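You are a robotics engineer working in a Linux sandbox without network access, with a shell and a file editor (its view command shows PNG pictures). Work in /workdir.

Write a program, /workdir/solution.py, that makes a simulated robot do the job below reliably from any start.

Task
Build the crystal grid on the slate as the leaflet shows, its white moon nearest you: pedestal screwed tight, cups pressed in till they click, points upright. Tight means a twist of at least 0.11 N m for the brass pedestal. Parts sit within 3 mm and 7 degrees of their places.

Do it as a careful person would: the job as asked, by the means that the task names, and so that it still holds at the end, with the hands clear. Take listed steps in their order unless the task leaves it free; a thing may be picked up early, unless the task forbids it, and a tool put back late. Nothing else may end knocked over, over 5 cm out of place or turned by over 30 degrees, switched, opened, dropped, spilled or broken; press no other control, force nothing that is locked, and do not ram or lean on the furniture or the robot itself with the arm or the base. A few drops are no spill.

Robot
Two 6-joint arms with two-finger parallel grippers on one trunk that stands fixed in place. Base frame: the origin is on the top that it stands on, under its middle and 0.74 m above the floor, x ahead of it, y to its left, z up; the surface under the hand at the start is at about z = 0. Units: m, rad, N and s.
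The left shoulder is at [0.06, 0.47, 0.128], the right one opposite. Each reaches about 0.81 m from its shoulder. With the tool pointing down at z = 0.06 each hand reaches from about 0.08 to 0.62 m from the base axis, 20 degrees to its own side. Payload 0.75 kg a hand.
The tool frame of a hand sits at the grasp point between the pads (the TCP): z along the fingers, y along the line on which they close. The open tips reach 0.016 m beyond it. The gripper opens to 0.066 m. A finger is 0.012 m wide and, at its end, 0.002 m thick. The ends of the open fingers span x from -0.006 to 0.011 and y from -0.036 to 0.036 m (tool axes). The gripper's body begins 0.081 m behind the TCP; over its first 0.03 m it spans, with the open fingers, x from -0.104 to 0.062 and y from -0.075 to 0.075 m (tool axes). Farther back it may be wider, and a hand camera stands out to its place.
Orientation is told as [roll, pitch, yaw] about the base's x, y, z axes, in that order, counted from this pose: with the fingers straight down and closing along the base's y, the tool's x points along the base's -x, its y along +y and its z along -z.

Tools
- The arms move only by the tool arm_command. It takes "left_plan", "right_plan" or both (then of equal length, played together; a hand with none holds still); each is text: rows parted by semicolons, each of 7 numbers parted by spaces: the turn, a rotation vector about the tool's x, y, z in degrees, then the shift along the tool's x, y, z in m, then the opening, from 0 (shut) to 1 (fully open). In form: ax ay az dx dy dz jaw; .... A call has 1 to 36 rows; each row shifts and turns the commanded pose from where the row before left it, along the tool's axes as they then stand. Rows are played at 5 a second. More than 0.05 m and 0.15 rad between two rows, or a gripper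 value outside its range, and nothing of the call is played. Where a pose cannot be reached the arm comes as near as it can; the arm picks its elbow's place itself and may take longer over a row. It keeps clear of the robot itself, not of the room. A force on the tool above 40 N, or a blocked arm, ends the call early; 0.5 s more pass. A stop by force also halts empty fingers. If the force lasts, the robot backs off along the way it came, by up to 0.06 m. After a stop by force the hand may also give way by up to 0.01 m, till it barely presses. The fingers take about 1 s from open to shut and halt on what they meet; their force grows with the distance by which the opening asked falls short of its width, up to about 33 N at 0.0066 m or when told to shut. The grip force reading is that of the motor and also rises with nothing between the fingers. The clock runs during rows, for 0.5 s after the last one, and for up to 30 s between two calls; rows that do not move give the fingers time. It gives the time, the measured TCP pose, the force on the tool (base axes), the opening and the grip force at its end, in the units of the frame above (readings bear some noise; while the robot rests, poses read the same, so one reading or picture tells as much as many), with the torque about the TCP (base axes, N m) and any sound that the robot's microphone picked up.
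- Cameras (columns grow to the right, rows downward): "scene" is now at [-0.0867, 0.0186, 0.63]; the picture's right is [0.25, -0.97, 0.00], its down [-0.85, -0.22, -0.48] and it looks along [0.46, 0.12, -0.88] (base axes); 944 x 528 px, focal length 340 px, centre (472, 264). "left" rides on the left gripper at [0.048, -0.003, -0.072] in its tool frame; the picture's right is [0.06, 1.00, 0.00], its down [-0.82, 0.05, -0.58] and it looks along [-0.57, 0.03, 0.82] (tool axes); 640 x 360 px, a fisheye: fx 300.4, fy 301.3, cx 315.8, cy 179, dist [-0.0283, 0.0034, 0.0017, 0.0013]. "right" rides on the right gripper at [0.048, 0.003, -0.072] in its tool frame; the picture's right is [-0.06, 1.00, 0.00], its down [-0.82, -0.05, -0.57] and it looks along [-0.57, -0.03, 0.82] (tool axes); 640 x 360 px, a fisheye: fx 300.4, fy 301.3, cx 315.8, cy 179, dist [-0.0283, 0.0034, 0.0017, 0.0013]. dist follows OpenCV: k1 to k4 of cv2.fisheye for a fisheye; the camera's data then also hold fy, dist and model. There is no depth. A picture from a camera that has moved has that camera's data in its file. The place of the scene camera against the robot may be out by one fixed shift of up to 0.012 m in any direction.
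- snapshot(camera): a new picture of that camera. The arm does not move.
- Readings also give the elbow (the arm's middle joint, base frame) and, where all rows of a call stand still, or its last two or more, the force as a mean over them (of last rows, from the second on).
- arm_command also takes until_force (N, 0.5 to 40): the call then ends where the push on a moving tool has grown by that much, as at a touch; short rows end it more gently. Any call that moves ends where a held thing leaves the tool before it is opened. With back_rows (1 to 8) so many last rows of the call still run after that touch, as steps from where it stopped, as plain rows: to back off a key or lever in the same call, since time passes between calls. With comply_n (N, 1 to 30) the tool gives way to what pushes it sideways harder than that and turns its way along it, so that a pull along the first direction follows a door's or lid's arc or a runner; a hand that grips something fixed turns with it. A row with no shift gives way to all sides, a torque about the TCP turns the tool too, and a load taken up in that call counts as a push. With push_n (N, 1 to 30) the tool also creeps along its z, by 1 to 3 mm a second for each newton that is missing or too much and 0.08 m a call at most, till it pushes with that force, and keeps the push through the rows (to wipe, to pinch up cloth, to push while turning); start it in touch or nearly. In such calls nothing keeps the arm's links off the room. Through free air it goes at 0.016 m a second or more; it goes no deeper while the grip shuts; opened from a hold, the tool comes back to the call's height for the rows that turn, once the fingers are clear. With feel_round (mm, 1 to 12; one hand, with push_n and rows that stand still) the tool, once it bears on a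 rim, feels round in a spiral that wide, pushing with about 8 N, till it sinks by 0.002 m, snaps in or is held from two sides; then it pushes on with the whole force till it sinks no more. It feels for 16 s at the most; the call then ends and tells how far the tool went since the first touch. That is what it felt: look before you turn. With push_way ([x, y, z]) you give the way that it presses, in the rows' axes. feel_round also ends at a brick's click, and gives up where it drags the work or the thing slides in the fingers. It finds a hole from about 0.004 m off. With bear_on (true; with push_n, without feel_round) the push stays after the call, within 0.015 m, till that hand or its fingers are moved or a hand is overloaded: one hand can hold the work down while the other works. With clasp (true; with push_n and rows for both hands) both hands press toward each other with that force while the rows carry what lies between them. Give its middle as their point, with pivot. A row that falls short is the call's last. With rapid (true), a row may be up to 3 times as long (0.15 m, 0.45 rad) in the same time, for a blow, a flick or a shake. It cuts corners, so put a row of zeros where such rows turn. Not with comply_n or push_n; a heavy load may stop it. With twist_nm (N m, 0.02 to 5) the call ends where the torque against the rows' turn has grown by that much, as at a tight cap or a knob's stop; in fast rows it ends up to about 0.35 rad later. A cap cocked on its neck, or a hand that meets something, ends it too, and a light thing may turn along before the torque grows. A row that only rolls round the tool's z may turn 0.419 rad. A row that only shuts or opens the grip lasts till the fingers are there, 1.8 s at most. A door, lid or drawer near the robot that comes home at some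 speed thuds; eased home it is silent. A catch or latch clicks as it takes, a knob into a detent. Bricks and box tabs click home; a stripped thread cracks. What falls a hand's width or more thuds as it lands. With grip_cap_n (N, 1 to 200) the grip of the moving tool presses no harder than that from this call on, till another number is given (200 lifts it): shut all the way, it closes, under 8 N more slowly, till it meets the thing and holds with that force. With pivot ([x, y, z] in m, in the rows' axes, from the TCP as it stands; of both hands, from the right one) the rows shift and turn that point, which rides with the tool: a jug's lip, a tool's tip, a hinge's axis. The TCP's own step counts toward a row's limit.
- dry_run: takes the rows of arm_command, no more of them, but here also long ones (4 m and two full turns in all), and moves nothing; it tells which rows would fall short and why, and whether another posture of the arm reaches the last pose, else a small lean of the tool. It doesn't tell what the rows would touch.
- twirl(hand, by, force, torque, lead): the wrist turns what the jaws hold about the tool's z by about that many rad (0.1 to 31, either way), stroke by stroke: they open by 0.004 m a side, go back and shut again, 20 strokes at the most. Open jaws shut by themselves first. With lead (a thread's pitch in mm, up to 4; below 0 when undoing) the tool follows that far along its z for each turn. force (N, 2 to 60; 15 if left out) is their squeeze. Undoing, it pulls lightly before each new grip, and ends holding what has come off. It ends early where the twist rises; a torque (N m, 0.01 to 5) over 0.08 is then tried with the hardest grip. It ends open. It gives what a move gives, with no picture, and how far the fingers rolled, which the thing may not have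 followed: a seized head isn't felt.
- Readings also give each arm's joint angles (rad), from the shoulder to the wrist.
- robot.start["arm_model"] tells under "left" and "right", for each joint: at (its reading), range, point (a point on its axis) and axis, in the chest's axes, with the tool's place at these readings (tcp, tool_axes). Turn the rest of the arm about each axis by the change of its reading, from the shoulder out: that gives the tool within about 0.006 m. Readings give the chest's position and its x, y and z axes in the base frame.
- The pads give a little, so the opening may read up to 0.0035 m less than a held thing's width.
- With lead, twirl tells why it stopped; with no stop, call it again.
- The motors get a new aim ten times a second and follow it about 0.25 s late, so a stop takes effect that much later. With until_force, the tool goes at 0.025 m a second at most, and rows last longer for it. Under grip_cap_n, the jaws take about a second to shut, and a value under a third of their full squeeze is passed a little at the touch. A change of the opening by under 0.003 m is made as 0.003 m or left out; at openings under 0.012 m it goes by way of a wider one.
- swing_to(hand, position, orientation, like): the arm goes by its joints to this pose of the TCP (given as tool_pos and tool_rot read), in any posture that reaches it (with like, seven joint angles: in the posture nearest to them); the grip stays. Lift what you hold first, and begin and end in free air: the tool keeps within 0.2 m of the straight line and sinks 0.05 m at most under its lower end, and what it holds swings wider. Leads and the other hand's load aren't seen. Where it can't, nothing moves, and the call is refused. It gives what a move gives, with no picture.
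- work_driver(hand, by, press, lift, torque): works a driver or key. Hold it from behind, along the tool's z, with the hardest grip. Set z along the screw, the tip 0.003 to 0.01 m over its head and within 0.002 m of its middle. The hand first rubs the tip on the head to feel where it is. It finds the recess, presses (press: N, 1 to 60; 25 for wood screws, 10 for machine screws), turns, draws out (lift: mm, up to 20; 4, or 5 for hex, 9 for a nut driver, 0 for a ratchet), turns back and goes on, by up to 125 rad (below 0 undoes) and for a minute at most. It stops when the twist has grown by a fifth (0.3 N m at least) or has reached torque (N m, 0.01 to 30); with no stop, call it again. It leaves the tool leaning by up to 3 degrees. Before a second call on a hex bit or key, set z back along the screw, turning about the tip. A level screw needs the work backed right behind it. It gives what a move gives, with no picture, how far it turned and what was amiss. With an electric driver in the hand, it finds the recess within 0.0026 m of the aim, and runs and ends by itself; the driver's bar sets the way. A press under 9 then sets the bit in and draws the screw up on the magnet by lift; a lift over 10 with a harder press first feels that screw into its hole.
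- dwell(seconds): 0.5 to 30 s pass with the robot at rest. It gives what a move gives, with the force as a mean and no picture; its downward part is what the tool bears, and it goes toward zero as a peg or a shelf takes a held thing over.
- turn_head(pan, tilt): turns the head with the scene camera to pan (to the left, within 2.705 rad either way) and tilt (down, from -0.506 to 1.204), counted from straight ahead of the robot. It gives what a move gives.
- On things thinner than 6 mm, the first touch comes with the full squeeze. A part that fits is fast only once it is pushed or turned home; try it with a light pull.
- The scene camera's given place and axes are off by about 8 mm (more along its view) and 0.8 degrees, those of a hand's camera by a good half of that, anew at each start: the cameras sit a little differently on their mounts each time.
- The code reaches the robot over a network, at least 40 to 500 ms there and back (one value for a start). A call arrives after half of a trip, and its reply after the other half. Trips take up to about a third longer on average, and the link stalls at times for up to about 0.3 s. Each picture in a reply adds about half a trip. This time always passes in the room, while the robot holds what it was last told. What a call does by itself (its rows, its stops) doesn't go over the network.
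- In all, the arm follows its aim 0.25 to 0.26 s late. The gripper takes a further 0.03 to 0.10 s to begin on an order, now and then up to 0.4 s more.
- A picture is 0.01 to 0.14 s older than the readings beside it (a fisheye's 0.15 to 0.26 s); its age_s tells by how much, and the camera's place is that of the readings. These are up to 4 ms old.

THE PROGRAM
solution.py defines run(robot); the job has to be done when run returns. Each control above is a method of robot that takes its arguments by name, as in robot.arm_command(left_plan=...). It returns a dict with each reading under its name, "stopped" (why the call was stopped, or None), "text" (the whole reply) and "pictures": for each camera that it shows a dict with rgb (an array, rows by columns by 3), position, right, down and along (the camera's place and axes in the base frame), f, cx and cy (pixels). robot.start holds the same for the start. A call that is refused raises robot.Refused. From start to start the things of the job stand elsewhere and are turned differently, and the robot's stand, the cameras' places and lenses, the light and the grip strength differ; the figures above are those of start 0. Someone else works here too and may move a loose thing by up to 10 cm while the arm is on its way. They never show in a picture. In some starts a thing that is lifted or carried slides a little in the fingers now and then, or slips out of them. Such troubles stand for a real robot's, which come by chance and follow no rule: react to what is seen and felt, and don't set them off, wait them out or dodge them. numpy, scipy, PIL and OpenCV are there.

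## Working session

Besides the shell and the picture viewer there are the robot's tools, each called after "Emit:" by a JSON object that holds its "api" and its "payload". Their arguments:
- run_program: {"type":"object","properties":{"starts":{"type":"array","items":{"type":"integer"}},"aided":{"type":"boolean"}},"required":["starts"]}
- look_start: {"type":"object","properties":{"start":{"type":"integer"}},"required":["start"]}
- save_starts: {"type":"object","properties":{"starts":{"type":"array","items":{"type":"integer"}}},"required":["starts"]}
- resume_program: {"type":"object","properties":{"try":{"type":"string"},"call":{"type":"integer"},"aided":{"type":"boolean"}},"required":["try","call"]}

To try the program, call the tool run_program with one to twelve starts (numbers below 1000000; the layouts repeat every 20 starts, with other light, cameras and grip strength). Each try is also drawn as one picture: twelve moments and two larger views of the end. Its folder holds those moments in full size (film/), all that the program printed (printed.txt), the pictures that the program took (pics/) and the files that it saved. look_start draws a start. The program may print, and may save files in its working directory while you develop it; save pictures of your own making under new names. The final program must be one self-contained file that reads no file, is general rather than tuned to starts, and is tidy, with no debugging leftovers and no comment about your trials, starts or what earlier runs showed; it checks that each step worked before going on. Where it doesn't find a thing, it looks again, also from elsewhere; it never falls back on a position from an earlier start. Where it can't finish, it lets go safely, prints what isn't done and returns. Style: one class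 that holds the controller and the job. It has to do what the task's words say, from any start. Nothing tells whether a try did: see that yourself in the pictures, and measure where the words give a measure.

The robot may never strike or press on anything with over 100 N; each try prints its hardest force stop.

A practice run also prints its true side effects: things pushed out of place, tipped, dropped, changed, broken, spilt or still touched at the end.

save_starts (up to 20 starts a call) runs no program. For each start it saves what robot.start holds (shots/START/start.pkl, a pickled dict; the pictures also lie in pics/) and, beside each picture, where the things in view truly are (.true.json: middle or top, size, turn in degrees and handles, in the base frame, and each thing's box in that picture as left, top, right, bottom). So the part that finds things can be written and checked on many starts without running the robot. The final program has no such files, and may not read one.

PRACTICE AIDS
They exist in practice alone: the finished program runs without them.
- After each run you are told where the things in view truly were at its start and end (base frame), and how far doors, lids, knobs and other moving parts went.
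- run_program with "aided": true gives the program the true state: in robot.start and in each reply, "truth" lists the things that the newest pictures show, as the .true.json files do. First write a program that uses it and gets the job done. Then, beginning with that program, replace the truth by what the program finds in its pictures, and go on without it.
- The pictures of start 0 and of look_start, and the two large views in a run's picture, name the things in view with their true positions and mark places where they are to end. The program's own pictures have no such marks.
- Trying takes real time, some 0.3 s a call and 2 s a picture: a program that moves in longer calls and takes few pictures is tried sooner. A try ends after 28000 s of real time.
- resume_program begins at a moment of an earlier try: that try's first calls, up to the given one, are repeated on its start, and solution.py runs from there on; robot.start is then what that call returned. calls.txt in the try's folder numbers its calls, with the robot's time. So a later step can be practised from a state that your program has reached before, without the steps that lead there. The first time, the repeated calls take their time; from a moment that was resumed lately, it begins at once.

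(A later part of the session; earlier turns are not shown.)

```bash
cd /workdir && cat src/50_ctl.py
```

```text
class CrystalGrid:
    """Drives the two arms and builds the grid. Its world frame is the slate's at the start."""

    def __init__(self, robot):
        self.robot = robot
        self.readings = dict(robot.start)
        self.clicks = 0
        self.arms = {name: self.describe_arm(name) for name in SIDE}
        self.head = SimpleNamespace(foot=np.eye(4), grey=None)
        self.slate = np.eye(4)
        self.leaflet = self.fixtures = np.zeros((0, 3))
        self.chance = np.random.default_rng(0)
        self.parts = [SimpleNamespace(name=f"{colour} {shape.name}", shape=shape, colour=colour,
                                      seat=pose(place + UP * shape.seated), where=None,
                                      strayed=False, fixed=False, done=False, setbacks=0)
                      for shape, colours, places in STEPS for colour, place in zip(colours, places)]

    # ------------------------------------------------------------ the controller

    def describe_arm(self, name):
        start = self.robot.start
        model = start["arm_model"][name]
        chest = np.array(start["chest position"])
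        tool = pose(chest + model["tcp"],
                    Rotation.from_matrix(np.transpose(model["tool_axes"])).as_rotvec())
        chain = SimpleNamespace(axes=unit(np.array(model["axis"])[REAL_JOINTS]),
                                points=np.array(model["point"])[REAL_JOINTS] + chest,
                                angles=np.array(model["at"])[REAL_JOINTS],
                                limits=np.array(model["range"])[REAL_JOINTS], tool=tool)
        mount = inv(self.read_tool(name)) @ given_pose(start["pictures"][name])
        return SimpleNamespace(
            name=name, side=SIDE[name], chain=chain, given_mount=mount,
            foot=np.eye(4), offsets=np.zeros(6), mount=mount, grey=None,
            angles=chain.angles, aim=None, aim_known=False, heading=np.zeros(6), bias=np.zeros(6),
            opening=FULL_OPENING, parked=False, part=None, held=None)

    def read_tool(self, name):
        turn = Rotation.from_euler("xyz", self.readings[name + "_tool_rot"]).as_rotvec()
        return pose(self.readings[name + "_tool_pos"], turn) @ FINGERS_DOWN

    def call(self, control, **arguments):
        try:
            reply = getattr(self.robot, control)(**arguments)
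        except self.robot.Refused as refusal:
            raise Setback(f"{control} was refused: {refusal}") from refusal
        self.readings.update(reply)
        self.clicks += any(line.startswith("heard") and ("snap" in line or "click" in line)
                           for line in reply["text"].splitlines())
        for name, arm in self.arms.items():
            coarse = np.array(self.readings[name + "_joint angles"])[REAL_JOINTS]
            fine = inverse(arm.chain, self.read_tool(name), coarse)
            arm.angles = coarse if fine is None or np.abs(fine - coarse).max() > 0.05 else fine
        return reply

    def check(self, arm, reply):
        """Makes sure that a move ran to its end, and that nothing has left the fingers."""
        trouble = reply["stopped"]
        if trouble or "out of reach" in reply["text"]:
            arm.aim, arm.aim_known = arm.angles - self.trail(arm, arm.angles, 0), False
            trouble = trouble or f"the {arm.name} arm fell short"
        for hand in self.arms.values():
            if hand.part and self.width(hand) < 10 * MM:
                trouble = f"it slipped out of the {hand.name} hand"
                self.lose(hand.part)
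                hand.part = None
        if trouble:
            raise Setback(trouble)

    def tool(self, arm, angles=None):
        """Where the tool truly is in the world, now or at other joint readings."""
        return arm.foot @ forward(arm.chain, (arm.angles if angles is None else angles) + arm.offsets)[0]

    def width(self, arm):
        return self.readings[arm.name + "_width"]

    def bears_down(self, arm):
        return self.readings[arm.name + "_force"][2] > 8

    def other(self, arm):
        return next(other for other in self.arms.values() if other is not arm)

    def solve(self, arm, tool, near):
        """The joint readings at which the tool truly is at this pose; None if out of reach."""
        angles = inverse(arm.chain, inv(arm.foot) @ tool, near + arm.offsets)
        if angles is None:
            return None
        angles = angles - arm.offsets
        low, high = arm.chain.limits.T
        within = ((angles > low + 0.08) & (angles < high - 0.08)).all()
        return angles if within and angles[1] > -SHOULDER_BACK else None

    def posture(self, arm, tool, wrist=1.5):
        """Joint readings for a pose with the arm neither stretched nor folded far back, or None."""
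        facing = wrap(self.bearing(arm, tool) - self.bearing(arm, arm.foot @ arm.chain.tool))
        first = arm.chain.angles[0] + arm.chain.axes[0, 2] * facing
        angles = self.solve(arm, tool, np.array([first, 0.2, 1.6, 0, wrist, 0]))
        at_ease = (angles is not None and angles[1] > 0.1 - SHOULDER_BACK and angles[2] > 0.6
                   and abs(angles[4]) > 0.3 and abs(angles[5]) < 2.85)
        return angles if at_ease else None

    def bearing(self, arm, where):
        """The direction from an arm's shoulder to a pose."""
        way = where[:3, 3] - apply(arm.foot, arm.chain.points[0])
        return np.arctan2(way[1], way[0])

    def trail(self, arm, angles, heading):
        """How far the joints rest from their aim, by weight and by friction."""
        reach = norm(forward(arm.chain, angles)[0][:2, 3] - arm.chain.points[0, :2])
        sag = np.array([0, 40 * reach, 10, 0, 0, 0])
        friction = np.array([4, 22 * reach, 7, 1.5, 2, 4.5])
        return (sag - friction * heading) / 1000 + arm.bias

    def play(self, arm, aims):
        """Leads the arm's aim through these joint angles, in rows as long as are allowed."""
        rows, last = [], arm.aim
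        for aim in aims:
            way = forward(arm.chain, (last + aim) / 2)[1] @ (aim - last)
            most = 0.14 if np.any(aim[:5] != last[:5]) else 0.4
            count = int(max(norm(way[:3]) / 0.047, norm(way[3:]) / most)) + 1
            for ahead in np.linspace(last, aim, count + 1)[1:]:
                step = gap(inv(forward(arm.chain, last)[0]) @ forward(arm.chain, ahead)[0], np.eye(4))
                row = [*step[3:] / DEG, *step[:3], arm.opening / FULL_OPENING]
                rows.append((" ".join(f"{value:.6f}" for value in row), ahead))
                last = ahead
        arm.parked = False
        for first in range(0, len(rows), 36):
            plan, reached = zip(*rows[first:first + 36])
            reply = self.call("arm_command", **{arm.name + "_plan": "; ".join(plan)})
            arm.aim = reached[-1]
            self.check(arm, reply)

    def move(self, arm, *goals, speed=0.2, rest=0, free=True):
        """Takes the tool along straight lines through true poses."""
        start, angles, aims = self.tool(arm), arm.angles, []
        for goal in goals:
            way = gap(goal, start)
            count = int(max(norm(way[:3]) / min(speed / 5, 0.036), norm(way[3:]) / 0.11)) + 1
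            for index in range(1, count + 1):
                ahead = self.solve(arm, nudge(start, way * index / count), angles)
                if ahead is None:
                    raise Setback(f"the {arm.name} arm does not reach there")
                arm.heading = np.clip((ahead - angles) * count / 0.002, -1, 1)
                aims.append(ahead - self.trail(arm, ahead, arm.heading))
                angles = ahead
            start = goal
        self.play(arm, aims + aims[-1:] * rest)
        if free and not self.bears_down(arm):
            arm.bias = np.clip(arm.bias + 0.4 * (arm.angles - angles), -0.02, 0.02)

    def settle(self, arm, goal, within=0.6 * MM):
        """Inches the tool onto a pose that it has nearly reached, unless it meets something."""
        for _ in range(6):
            miss = gap(inv(goal) @ self.tool(arm), np.eye(4))
            there = norm(miss[:2]) < within and abs(miss[2]) < within + MM and norm(miss[3:]) < DEG
            if there or self.bears_down(arm):
                return
            self.move(arm, goal, speed=0.05)

    def press(self, arm, goal, *forces):
        """Aims beyond a pose so that the soft joints push down there with these forces, one a row."""
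        angles = inverse(arm.chain, inv(arm.foot) @ goal, arm.angles + arm.offsets) - arm.offsets
        lever = UP @ arm.foot[:3, :3] @ forward(arm.chain, angles + arm.offsets)[1][:3]
        rest = angles - self.trail(arm, angles, arm.heading)
        self.play(arm, [rest - lever * force / JOINT_STIFFNESS for force in forces])

    def grip(self, arm, opening):
        arm.opening = min(opening, FULL_OPENING)
        self.play(arm, [arm.aim])

    def swing(self, arm, angles):
        """Goes to a posture by the joints, which also makes the arm's aim known."""
        aim = angles - self.trail(arm, angles, 0)
        tool = forward(arm.chain, aim)[0]
        turn = Rotation.from_matrix((tool @ FINGERS_DOWN)[:3, :3]).as_euler("xyz")
        reply = self.call("swing_to", hand=arm.name, position=tool[:3, 3].tolist(),
                          orientation=turn.tolist(), like=np.insert(aim, 2, 0).tolist())
        arm.aim, arm.aim_known, arm.parked = aim, True, False
        self.check(arm, reply)

    def look(self, arm=None):
        """A new view from a hand's camera, or from the head's."""
        name = arm.name if arm else "scene"
        picture = self.call("snapshot", camera=name)["pictures"][name]
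        if arm is None:
            return make_view(picture, self.head.foot @ given_pose(picture), grey=self.head.grey, tool=None)
        tool = self.tool(arm)
        return make_view(picture, tool @ arm.mount, grey=arm.grey, tool=tool, width=self.width(arm))

    def calibrate(self, arm):
        """Learns the arm's and its camera's errors from views of the slate."""
        sightings, greys, foot, errors = [], [], arm.foot, np.zeros(len(ARM_DOUBT))

        def adopt(values):
            arm.foot = nudge(np.eye(4), values[:6]) @ foot
            arm.offsets = np.r_[0, values[6:11]]
            arm.mount = nudge(arm.given_mount, values[11:])

        def misses(step):
            adopt(errors + step)
            return np.concatenate([(errors + step) / ARM_DOUBT] + [
                gap(camera @ inv(arm.mount), self.tool(arm, angles)) * trust
                / np.repeat([0.15 * MM, 0.05 * DEG], 3) for angles, camera, trust in sightings])

        for x, y, z, yaw, roll, pitch in CALIBRATION_POSES:
            self.move(arm, hand_pose((x, y * arm.side, z), yaw * arm.side, (roll * arm.side, pitch)), rest=2)
            view = self.look(arm)
            slate, agreeing = find_slate(view, self.slate, 0.06, np.arange(-2, 3) * 3 * DEG)
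            if agreeing > 500 and (len(sightings) < 4 or norm(slate[:3, 3]) < 5 * MM):
                view.pose = inv(slate) @ view.pose
                sightings.append((arm.angles, view.pose, min(1.0, agreeing / 2000)))
                greys.append(slate_grey(view))
                for _ in range(3):
                    value, jacobian = slopes(misses, len(errors))
                    errors -= np.linalg.lstsq(jacobian, value, rcond=None)[0]
                adopt(errors)
            print(arm.name, agreeing, gap(slate, np.eye(4)) * U, round((misses(0) ** 2).sum())) #DBG
        if len(sightings) < 5 or norm(misses(0)) > 30:
            adopt(0 * errors)
            raise Setback(f"the {arm.name} hand does not see the slate clearly")
        arm.grey = np.median(greys, axis=0)

    # ------------------------------------------------------------ moving about

    def surroundings(self, without=None):
        """Points on everything that the hands have to keep clear of, and the level below it."""
        points = [self.fixtures, self.leaflet, apply(self.slate, disc(SLATE_RADIUS, 0))]
        points += [apply(part.where, part.shape.skin) for part in self.parts
                   if part.where is not None and part is not without]
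        floor = min(MAT_LEVEL, apply(without.where, without.shape.skin)[:, 2].min()) if without else MAT_LEVEL
        return cKDTree(np.vstack(points), balanced_tree=False), max(floor, TABLE_LEVEL)

    def gaps(self, balls, tools, surroundings):
        """How far each ball of a hand is from the surroundings at some tool poses."""
        tree, floor = surroundings
        middles = np.array([apply(tool, balls[:, :3]) for tool in tools])
        distances = tree.query(middles, distance_upper_bound=0.04)[0]
        return np.minimum(distances, middles[..., 2] - floor) - balls[:, 3]

    def choose(self, arm, tools, opening, without=None, extra=0):
        """Which of some tool poses is the handiest that is within reach and clear of things."""
        costs = np.array([3 * tilt_of(tool @ FINGERS_DOWN) + 0.3 * abs(wrap(yaw_of(tool) - self.bearing(arm, tool)))
                          if tool[2, 2] < -0.7 else np.inf for tool in tools]) + extra
        balls, surroundings = hand_balls(opening), self.surroundings(without)
        best, least = None, 10
        for index in np.argsort(costs):
            if costs[index] > least:
                break
            way_in = [drawn_back(tools[index], distance) for distance in (0, 10 * MM, 25 * MM)]
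            cost = costs[index] + crowding(self.gaps(balls, way_in, surroundings).min(axis=0))
            if cost < least and all(self.posture(arm, tool) is not None for tool in way_in[::2]):
                best, least = index, cost
        if best is None:
            raise Setback(f"the {arm.name} hand does not get there")
        print('  choose %.2f of %.2f lean %.0f yaw %.0f' % (costs[best], least, tilt_of(tools[best] @ FINGERS_DOWN) / DEG, wrap(yaw_of(tools[best]) - self.bearing(arm, tools[best])) / DEG)) #DBG
        return best

    def ease(self, arm, tool):
        """The pose leant toward or away from the shoulder by as little as it takes to reach it."""
        across = pose(turn=UP * self.bearing(arm, tool))[:3, 1]
        for lean in sorted(np.arange(-42, 43, 3) * DEG, key=abs):
            leant = nudge(tool, np.r_[0, 0, 0, across * lean])
            if self.posture(arm, leant) is not None:
                return leant
        raise Setback(f"the {arm.name} arm does not reach there")

    def travel(self, arm, goal, rest=2):
        """Takes the hand and its load up, across as low as is clear, and down to a pose."""
        goal, balls, surroundings = self.ease(arm, goal), hand_balls(self.width(arm)), self.surroundings()
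        if arm.part:
            balls = np.vstack([balls, np.c_[apply(arm.held, arm.part.shape.skin[:150]), np.zeros(150)]])
        end = self.posture(arm, goal)
        count = int(max(norm(gap(goal, self.tool(arm))[:3]) / 0.025, np.abs(end - arm.angles).max() / 0.1)) + 2
        path = [self.tool(arm, angles) for angles in np.linspace(arm.angles, end, count)]
        levels = np.linspace(path[0][2, 3], goal[2, 3], count)
        for plateau in np.arange(min(levels.min(), 0.15), 0.16, 0.008):
            route = [raised(tool, max(level, plateau) - tool[2, 3]) for tool, level in zip(path, levels)]
            if self.gaps(balls, route, surroundings).min() > 14 * MM:
                break
        self.move(arm, *(self.ease(arm, tool) for tool in route), goal, rest=rest)

    def parking(self, arm):
        return arm.foot @ hand_pose(PARKING * (1, arm.side, 1))

    def park(self, arm):
        if not arm.parked:
            self.travel(arm, self.parking(arm))
            arm.parked = True
```

```bash
cd /workdir && cat src/60_job.py
```

```text
    # ------------------------------------------------------------ keeping track of things

    def lose(self, part):
        part.where, part.strayed, part.done = None, True, False

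    def track_slate(self, view, reach=0.0):
        """Follows the slate, which is loose, and the parts on it; tells whether it was seen."""
        slate, agreeing = find_slate(view, self.slate, reach, np.arange(-10, 10) * 3 * DEG)
        print('  slate', gap(slate, np.eye(4)) * U, agreeing) #DBG
        by_hand = view.tool is not None
        seen = agreeing > (500 if by_hand else 250)
        if seen and (by_hand or np.abs(apply(slate, HOLES) - apply(self.slate, HOLES)).max() > 8 * MM):
            self.slate = pose(slate[:3, 3], UP * yaw_of(slate))
            for part in self.parts:
                if part.done or part.fixed:
                    part.where = self.slate @ part.seat
        return seen

    def tinted(self, view, part):
        """Rates a view's pixels: 1 with a part's colour, -0.5 without, 0 where other things are."""
        view.tint = 1.5 * colour_match(view, part.colour) - 0.5
        others = [apply(other.where, 1.1 * other.shape.skin) for other in self.parts
                  if other is not part and other.where is not None]
        for points in filter(len, others + [apply(self.slate, MOON), self.leaflet]):
            cv2.fillConvexPoly(view.tint, cv2.convexHull(np.round(to_pixels(view, points)).astype(np.int32)), 0)
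        return view

    def spot(self, view, part):
        """Looks all over a view for a part's colour and size, and notes roughly where it is."""
        shape = part.shape
        turns = [0 * UP] + [90 * DEG * spoke for spoke in SPOKES[:6] if part.strayed]
        poses = [pose(blob, turn) for blob in find_blobs(self.tinted(view, part), shape) for turn in turns]
        if poses:
            bare = part.strayed | (shape.skin[:, 2] > shape.rack - shape.stored + 3 * MM)
            shown = SimpleNamespace(skin=shape.skin[bare], radius=shape.radius)
            where, = best_shifts(cover, [view], shown, poses, grid(2 * MM, 16 * MM, 16 * MM, 0), 1)
            print('  spot', part.name, where[:3, 3] / MM, len(poses), '%.2f' % cover([view], shown, where)[0]); self.sc = cover([view], shown, where)[0] #DBG
            if cover([view], shown, where)[0] > 0.15:
                part.where = where

    def lost_parts(self):
        """The parts to look for, those with the most telling colours first."""
        carried = [arm.part for arm in self.arms.values()]
        lost = [part for part in self.parts if part.where is None and not any(part is other for other in carried)]
        return sorted(lost, key=lambda part: part.colour == "brass")

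    def survey(self):
        """Checks from the head that the parts are where they were, and finds those that aren't."""
        for arm in self.arms.values():
            self.park(arm)
        view = self.look()
        self.tag(what='scene') #DBG
        self.track_slate(view, 0.12)
        for part in self.parts:
            if part.where is not None and not part.fixed:
                nearby = grid(2 * MM, 4 * MM, 4 * MM, 0)
                if cover([self.tinted(view, part)], part.shape, part.where, nearby).max() < 0.1:
                    print('  gone', part.name) #DBG
                    self.lose(part)
        for part in self.lost_parts():
            self.spot(view, part)

    def scout(self, wanted):
        """Looks over the table with each hand in turn, till the wanted parts are found."""
        for arm, (x, y) in itertools.product(self.arms.values(), LOOKOUTS):
            if all(part.where is not None for part in wanted):
                return
            self.park(self.other(arm))
            view = self.view_of(arm, np.array([x, y * arm.side, 0]), 0.15, 0)
            for part in self.lost_parts():
                self.spot(view, part)
        missing = [part.name for part in wanted if part.where is None]
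        if missing:
            raise Setback("not to be seen: " + ", ".join(missing))

    def view_of(self, arm, position, distance, aside):
        """Looks at a position with a hand, from above and from a little to one side."""
        tools = [drawn_back(tool, distance, aside) for tool in tools_at(position)]
        self.travel(arm, tools[self.choose(arm, tools, arm.opening)])
        return self.look(arm)

    def study(self, arm, part):
        """Measures a part's pose: by one view where it stands as expected, else by three."""
        shape, views = part.shape, []
        for aside in (-0.06, 0.06, 0):
            views.append(self.tinted(self.view_of(arm, part.where[:3, 3], 0.075, aside * arm.side), part))
            self.tag(what='far', where=part.where) #DBG
            if not part.strayed:
                where, score = search_part(views, shape, spins(shape, part.where),
                                           grid(1.2 * MM, 12 * MM, 12 * MM, 0), spread((3, 3, 0.3), (0.5, 0.5, 5)))
                print('  far ', gap(where, part.where) * U, '%.2f %.2f' % (score, cover(views, shape, where)[0])); self.tag(where=where) #DBG
                if score > GOOD_LIKENESS:
                    break
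                part.strayed = True
        else:
            where, score = search_fallen_part(views, shape, part.where[:3, 3])
            print('  STUDY', part.name, where[:3, 3] / MM, 'tilt %.0f' % (tilt_of(where) / DEG), '%.2f %.2f' % (score, cover(views, shape, where)[0])); self.tag(what='study', where=where, rough=part.where) #DBG
        if score < FAIR_LIKENESS or cover(views, shape, where)[0] < -0.2:
            self.lose(part)
            raise Setback("it is not where it was seen")
        part.where = pose(where[:3, 3]) if shape.rolls else where
        return views

    def check_hold(self, arm):
        """Measures how a part lies in the fingers, where it may have slid; gives the view."""
        view, shape = self.look(arm), arm.part.shape
        doubt = spread((2, 0.5, 2), (0.5, 4, 0.5), view.tool)
        where, score = search_part([view], shape, [view.tool @ arm.held], grid(MM, 0, 0, 0), doubt)
        slid = [view.tool @ pose(PADS, LEFT * pitch * DEG) @ pose(-PADS) @ spun
                for pitch in range(-30, 31, 6) for spun in spins(shape, arm.held)[::4]]
        shifts = grid(1.2 * MM, 12 * MM, 0, 12 * MM) @ view.tool[:3, :3].T
        elsewhere, other_score = search_part([view], shape, slid, shifts, doubt, 4)
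        print('  held', gap(FINGERS_DOWN @ arm.held, np.eye(4))[:3] / MM, '->', gap(inv(view.tool) @ where, arm.held) * U, '%.2f' % score, '|', gap(inv(view.tool) @ elsewhere, arm.held) * U, '%.2f' % other_score, 'w %.1f' % (view.width * 1e3), 'SLID' if other_score > 1.2 * score else ''); self.tag(what='held', where=where, elsewhere=elsewhere, held=arm.held) #DBG
        arm.held = inv(view.tool) @ (elsewhere if other_score > 1.2 * score else where)
        return view

    # ------------------------------------------------------------ taking a part

    def take(self, arm, part, held, views):
        """From close by, measures a part once more and grips it in the given way."""
        shape, views = part.shape, views + [self.look(arm)]
        where, _ = search_part(views, shape, [part.where], grid(1.2 * MM, 4 * MM, 4 * MM, 4 * MM),
                               spread(3, 5 if part.strayed else (0.5, 0.5, 5)))
        print('  near', gap(where, part.where) * U, '%.2f' % likeness(views[-1:], shape, where)[0]); self.tag(what='near', where=where) #DBG
        if likeness(views[-1:], shape, where)[0] < FAIR_LIKENESS:
            raise Setback("it has moved")
        goal = where @ inv(held)
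        self.move(arm, goal, speed=0.05)
        self.settle(arm, goal, 0.8 * MM)
        self.say('at grasp', arm, goal) #DBG
        self.grip(arm, 0)
        self.say('gripped', arm, goal) #DBG
        if not 12 * MM < self.width(arm) < shape.top[1] + 4 * MM:
            raise Setback("the fingers missed it")
        arm.part, arm.held, part.where = part, held.copy(), None
        arm.held[[0, 2], 3] = (inv(self.tool(arm)) @ where)[[0, 2], 3]

    def pick(self, arm, part, views):
        shape = part.shape
        ways = ways_to_hold(shape, np.arange(-180, 180, 6) * DEG, (0, 3 * MM))
        tools = [part.where @ inv(held) for held in ways]
        extra = [awkwardness(shape, held) + self.chance.uniform(0, 0.3 * part.setbacks) for held in ways]
        width = (shape.waist if 45 < tilt_of(part.where) / DEG < 135 else shape.top)[1]
        arm.opening = width + (12 if part.strayed else 18) * MM
        best = self.choose(arm, tools, arm.opening, part, extra)
        print('  grip pitch %.0f cost %.2f' % (pitch_of(ways[best]) / DEG, extra[best])) #DBG
        self.travel(arm, drawn_back(tools[best], 25 * MM))
        self.take(arm, part, ways[best], views)
        self.move(arm, raised(self.tool(arm), 20 * MM), speed=0.05, free=False)

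    def plan_meeting(self, giver, taker, held):
        """Postures in which one hand offers its part over the slate and the other looks at it."""
        taking = giver.held @ inv(held)
        plans = []
        for lean, yaw, wrist, other_wrist in itertools.product(
                np.arange(-60, 61, 20) * DEG, (-0.4, 0, 0.4), (1, -1), (1, -1)):
            turn = Rotation.align_vectors([-giver.side * LEFT, -UP],
                                          unit(np.array([UP - taking[:3, 2], UP + taking[:3, 2] + 0.2 * AHEAD * (taking[2, 2] < -0.95)])))[0]
            offer = (pose(MEETING, UP * yaw) @ pose(turn=LEFT * lean) @ pose(turn=turn.as_rotvec())
                     @ pose(-giver.held[:3, 3]))
            postures = [self.posture(giver, drawn_back(offer, back), wrist) for back in (0, 0.05)]
            postures += [self.posture(taker, drawn_back(offer @ taking, *back), other_wrist)
                         for back in ((0.07, 0.04), (0, 0))]
            if all(angles is not None for angles in postures):
                strain = sum(abs(angles[3]) + 1 / abs(np.sin(angles[4])) for angles in postures)
                plans.append((strain, postures[0], postures[2]))
        if not plans:
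            raise Setback("the hands do not meet")
        print('  meeting', len(plans), min(plans, key=lambda plan: plan[0])) #DBG
        return min(plans, key=lambda plan: plan[0])[1:]

    def hand_over(self, giver):
        """Passes a part to the other hand, which takes it by its top."""
        part, shape, taker = giver.part, giver.part.shape, self.other(giver)
        self.travel(giver, hand_pose(MEETING + LEFT * giver.side * 0.1, yaw_of(self.tool(giver))))
        self.check_hold(giver)
        self.grip(taker, shape.top[1] + 12 * MM)
        holding, taking = hand_balls(self.width(giver)), hand_balls(taker.opening)

        def cost(held):
            middles = apply(giver.held @ inv(held), taking[:, :3])
            gaps = norm(middles[:, None] - holding[:, :3], axis=2) - holding[:, 3] - taking[:, 3:]
            return crowding(gaps.min(axis=1)) + awkwardness(shape, held)

        held = min(ways_to_hold(shape, np.arange(-18, 19, 9) * DEG), key=cost)
        print('  handover cost %.2f' % cost(held), 'pitch %.0f %.0f' % (pitch_of(giver.held) / DEG, pitch_of(held) / DEG), giver.held[:3, 2]) #DBG
        offering, looking = self.plan_meeting(giver, taker, held)
        try:
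            self.swing(giver, offering)
            self.swing(taker, looking)
            self.check_hold(giver)
            views = [self.look(taker)]
            expected = self.tool(giver) @ giver.held
            shifts = grid(1.2 * MM, 12 * MM, 12 * MM, 0) @ views[0].tool[:3, :3].T
            part.where, score = search_part(views, shape, [expected], shifts, spread((3, 3, 1), 3, views[0].tool))
            print('  offered', gap(part.where, expected) * U, '%.2f' % score); self.tag(what='offered', where=part.where, expected=expected) #DBG
            part.strayed = True
            self.move(taker, drawn_back(part.where @ inv(held), 30 * MM), speed=0.1, rest=2)
            self.take(taker, part, held, views)
            self.look(); self.tag(what='both'); self.look(giver); self.tag(what='both') #DBG
            giver.part = None
        finally:
            part.where = None
            self.part_hands()

    def part_hands(self):
        """After a meeting, the empty hand draws back and parks; the other one points down again."""
        for arm in sorted(self.arms.values(), key=lambda arm: arm.part is not None):
            if arm.part:
                self.swing(arm, self.posture(arm, hand_pose(MEETING, self.bearing(arm, pose(MEETING)))))
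            else:
                self.grip(arm, max(arm.opening, self.width(arm) + 14 * MM))
                self.move(arm, drawn_back(self.tool(arm), 0.05), speed=0.06)
                self.swing(arm, self.posture(arm, self.parking(arm)))
                arm.parked = True

    # ------------------------------------------------------------ seating a part

    def seating(self, arm):
        """The handiest pose of the held part in its seat, in the slate's frame."""
        part, shape, seat = arm.part, arm.part.shape, self.slate @ arm.part.seat
        if shape.rolls:
            tools = tools_at(seat[:3, 3], arm.held[:3, 3])
        else:
            tools = [seat @ pose(turn=UP * spin * DEG) @ inv(arm.held)
                     for spin in range(0, 360, 60 if shape is POINT else 15)]
        extra = self.chance.uniform(0, 0.3 * part.setbacks, len(tools))
        best = self.choose(arm, [raised(tool, 3 * MM) for tool in tools], self.width(arm) + 14 * MM, extra=extra)
        return inv(self.slate) @ tools[best] @ arm.held

    def line_up(self, arm):
        """Holds the part just over its seat; gives the tool's pose for the seated part."""
        place, shape = self.seating(arm), arm.part.shape
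        self.travel(arm, raised(self.slate @ place @ inv(arm.held), shape.entry + 18 * MM))
        view = self.check_hold(arm)
        if not self.track_slate(view):
            self.survey()
            raise Setback("the slate is not where it was")
        goal = self.slate @ (self.seating(arm) if shape.rolls else place) @ inv(arm.held)
        self.move(arm, raised(goal, shape.entry + 3 * MM), speed=0.05)
        self.settle(arm, raised(goal, shape.entry + 2.5 * MM), 1.2 * MM if shape.rolls else 0.6 * MM)
        self.say('lined up', arm, goal) #DBG
        return goal

    def height_over(self, arm, goal):
        return self.tool(arm)[2, 3] - goal[2, 3]

    def sink(self, arm, goal):
        """Lets the part down into its seat, and rocks it where it catches."""
        shape, height, catches = arm.part.shape, self.height_over(arm, goal), 0
        while height > shape.sunk and catches < 4:
            self.move(arm, raised(goal, max(height - 4 * MM, -MM) - catches * 1.5 * MM), speed=0.015, free=False)
            self.say('sink', arm, goal) #DBG
            if self.height_over(arm, goal) > max(height - MM, shape.sunk):
                catches += 1
                low = raised(goal, height - (2 + catches) * MM)
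                rocking = [np.r_[SPOKES[3 * k % 12] * catches * 0.6 * MM, UP * 3 * DEG * (-1) ** k] for k in range(8)]
                self.move(arm, *(nudge(low, step) for step in rocking), low, free=False)
                self.say('rock', arm, goal) #DBG
            height = self.height_over(arm, goal)
        if height > max(shape.sunk, 6 * MM):
            raise Setback("it does not go into its seat")

    def let_go(self, arm):
        arm.part = None
        self.press(arm, self.tool(arm), 0)
        self.grip(arm, self.width(arm) + 15 * MM)

    def click_in(self, arm, goal):
        """Presses the cup ever harder; tells whether it was heard to click."""
        clicks = self.clicks
        self.sink(arm, goal)
        for force in (12, 18, 24, 30):
            if self.clicks == clicks:
                self.press(arm, raised(goal, MM), force - 3, force)
                self.say('press %d' % force, arm, goal) #DBG
        return self.clicks > clicks

    def screw_down(self, arm):
        """Turns the pedestal clockwise, stroke by stroke, till the twist shows that it is tight."""
        twists = []
        for _ in range(7):
            self.play(arm, [np.r_[arm.aim[:5], 2.8]] * 2)
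            self.track_slate(self.look(arm))
            goal = self.over_pedestal(arm) @ pose(turn=-UP * 2.8)
            self.settle(arm, goal)
            self.grip(arm, 0)
            if self.width(arm) < PEDESTAL.top[1] - 6 * MM:
                raise Setback("the fingers missed it")
            while arm.angles[5] > -2.55:
                rising = len(twists) > 8 and max(twists[-2:]) > np.median(twists) + 0.06
                goal = nudge(goal, np.r_[0, 0, 0, 0, 0, -0.05 if rising else -0.21])
                goal[:2, 3] = (goal[:2, 3] + self.tool(arm)[:2, 3]) / 2
                self.move(arm, raised(goal, self.height_over(arm, goal) - 2 * MM), free=False)
                twists.append(self.readings[arm.name + "_ft_torque"][2])
                if rising and np.mean(twists[-2:]) > np.median(twists) + 0.19:
                    print(twists[-30:], np.median(twists)) #DBG
                    self.say('tight', arm, goal) #DBG
                    return self.let_go(arm)
            self.say('stroke', arm, goal) #DBG
            self.let_go(arm)
        raise Setback("it does not get tight")

    def over_pedestal(self, arm):
        height = PEDESTAL.seated + PEDESTAL.top[0] + PADS[2] + 1.5 * MM
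        return hand_pose(apply(self.slate, UP * height), self.bearing(arm, self.slate))

    def in_seat(self, part, where):
        seat = self.slate @ part.seat
        return norm(where[:3, 3] - seat[:3, 3]) < 3 * MM and (part.shape.rolls or tilt_of(where) < 7 * DEG)

    def inspect(self, arm, part):
        """Draws the hand back and looks whether the part sits in its seat."""
        self.move(arm, self.ease(arm, drawn_back(self.tool(arm), 0.05)), speed=0.07, rest=2)
        view = self.tinted(self.look(arm), part)
        self.track_slate(view)
        where, score = search_part([view], part.shape, [self.slate @ part.seat],
                                   grid(1.2 * MM, 5 * MM, 5 * MM, 0), spread((2, 2, 0.3), 1))
        print('  PUT', gap(where, self.slate @ part.seat) * U, '%.2f %.2f' % (score, cover([view], part.shape, where)[0])); self.tag(what='put', where=where) #DBG
        if score < FAIR_LIKENESS or not self.in_seat(part, where):
            raise Setback("it is not seen in its seat")

    # ------------------------------------------------------------ the job

    def carrier(self, part):
        return next((arm for arm in self.arms.values() if arm.part is part), None)

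    def install(self, part):
        """Brings a part from wherever it is now into its seat, and fastens it there."""
        shape, arm = part.shape, self.carrier(part)
        if arm is None:
            self.scout([part])
            arm = self.arms["left" if part.where[1, 3] > 0 else "right"]
            if part.setbacks % 3 == 2 and abs(part.where[1, 3]) < SLATE_RADIUS:
                arm = self.other(arm)
            self.park(self.other(arm))
            views = self.study(arm, part)
            if shape is not PEDESTAL and self.in_seat(part, part.where) and (shape is not CUP or part.fixed):
                return
            if not part.fixed:
                self.pick(arm, part, views)
        if not part.fixed:
            if not shape.rolls and (pitch_of(arm.held) > 32 * DEG or part.setbacks % 4 == 3):
                self.hand_over(arm)
                arm = self.other(arm)
            goal = self.line_up(arm)
            if shape is CUP:
                part.fixed = self.click_in(arm, goal)
            else:
                self.sink(arm, goal)
                part.fixed = shape is PEDESTAL
            part.where = self.slate @ part.seat
            self.let_go(arm)
        if shape is CUP and not part.fixed:
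            raise Setback("it did not click")
        if shape is PEDESTAL:
            self.screw_down(arm)
        self.inspect(arm, part)

    def recover(self):
        """Frees the hands after a setback and, unless they still hold the part, looks around."""
        for arm in self.arms.values():
            if not arm.parked:
                if not arm.part:
                    self.grip(arm, max(arm.opening, self.width(arm) + 15 * MM))
                back = raised if arm.part else drawn_back
                self.move(arm, self.ease(arm, back(self.tool(arm), 0.04)), speed=0.06, free=False)
                if not arm.aim_known:
                    self.swing(arm, arm.angles)
        if not any(arm.part for arm in self.arms.values()):
            self.survey()

    def get_ready(self):
        """Finds the slate, calibrates the arms, and finds the parts and what stands around them."""
        for arm in self.arms.values():
            self.swing(arm, self.posture(arm, self.parking(arm)))
        self.call("turn_head", pan=0.0, tilt=1.1)
        self.head.foot = np.eye(4)
        view = self.look()
        slate, agreeing = find_slate(view, pose((0.25, 0, -TABLE_LEVEL)), 0.25, np.arange(-10, 10) * 3 * DEG)
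        print(agreeing, slate[:3, 3] / MM) #DBG
        if agreeing < 250:
            raise Setback("the slate is not to be seen")
        self.head.foot, view.pose = inv(slate), inv(slate) @ view.pose
        self.head.grey = view.grey = slate_grey(view)
        if sample(colour_match(view, "white"), to_pixels(view, MOON)).mean() < 0.1:
            raise Setback("the slate's moon is not nearest to the robot")
        self.leaflet = find_leaflet(view)
        print('leaflet', self.leaflet.min(axis=0) / MM, self.leaflet.max(axis=0) / MM) #DBG
        base = inv(pose((*slate[:2, 3], -TABLE_LEVEL), UP * yaw_of(slate)))
        for arm in self.arms.values():
            arm.foot = base
            self.calibrate(arm)
            self.move(arm, self.parking(arm), rest=2)
            arm.parked = True
        self.survey()
        self.scout(self.parts)
        self.note_fixtures(base)
        self.share_out_seats()

    def note_fixtures(self, base):
        """Notes the robot's mast and feet, and the racks under the rows of parts."""
        mast = [apply(base, 0.035 * SPOKES + UP * height) for height in np.arange(0, 0.4, 0.01)]
        feet = [apply(base, disc(radius, height) + arm.chain.points[0] * (1, 1, 0))
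                for arm in self.arms.values() for radius, height in ((0.1, 0.02), (0.07, 0.08))]
        racks = [disc(20 * MM, one.shape.rack) + between * (1, 1, 0)
                 for one, other in itertools.combinations_with_replacement(self.parts, 2)
                 if one.shape is other.shape and norm(gap(one.where, other.where)[:3]) < 0.09
                 for between in np.linspace(one.where[:3, 3], other.where[:3, 3], 5)]
        points = np.vstack(mast + feet + racks)
        self.fixtures = points[np.unique(np.round(points / (2 * MM)), axis=0, return_index=True)[1]]

    def share_out_seats(self):
        """Among parts that are alike, gives each the seat that makes the ways shortest."""
        places = [part.where for part in self.parts]
        ways = [[norm(other.where[:2, 3] - part.seat[:2, 3]) ** 2 + 9 * (other.name != part.name)
                 for other in self.parts] for part in self.parts]
        for part, index in zip(self.parts, linear_sum_assignment(ways)[1]):
            part.where = places[index]

    def next_part(self):
        """Of the first step that isn't done: a part that is in hand or astray, or a near one."""
        waiting = [part for part in self.parts if not part.done]
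        busy = sum(arm.side for arm in self.arms.values() if not arm.parked)
        return min((part for part in waiting if part.shape is waiting[0].shape), default=None, key=lambda part: (
            not self.carrier(part), not part.strayed, part.where is None or part.where[1, 3] * busy < 0))

    def build(self):
        self.get_ready()
        self.work()

    def work(self):
        upset = False
        while part := self.next_part():
            self.now = part.name; print('==', part.name, len(self.log)) #DBG
            try:
                if upset:
                    upset = False
                    self.recover()
                    continue
                self.install(part)
                part.done = True
                if not self.next_part():
                    self.survey()
            except Setback as setback:
                print(f"The {part.name}: {setback}.")
                part.setbacks, part.strayed, upset = part.setbacks + 1, True, True
                if part.setbacks > 9:
                    return
```

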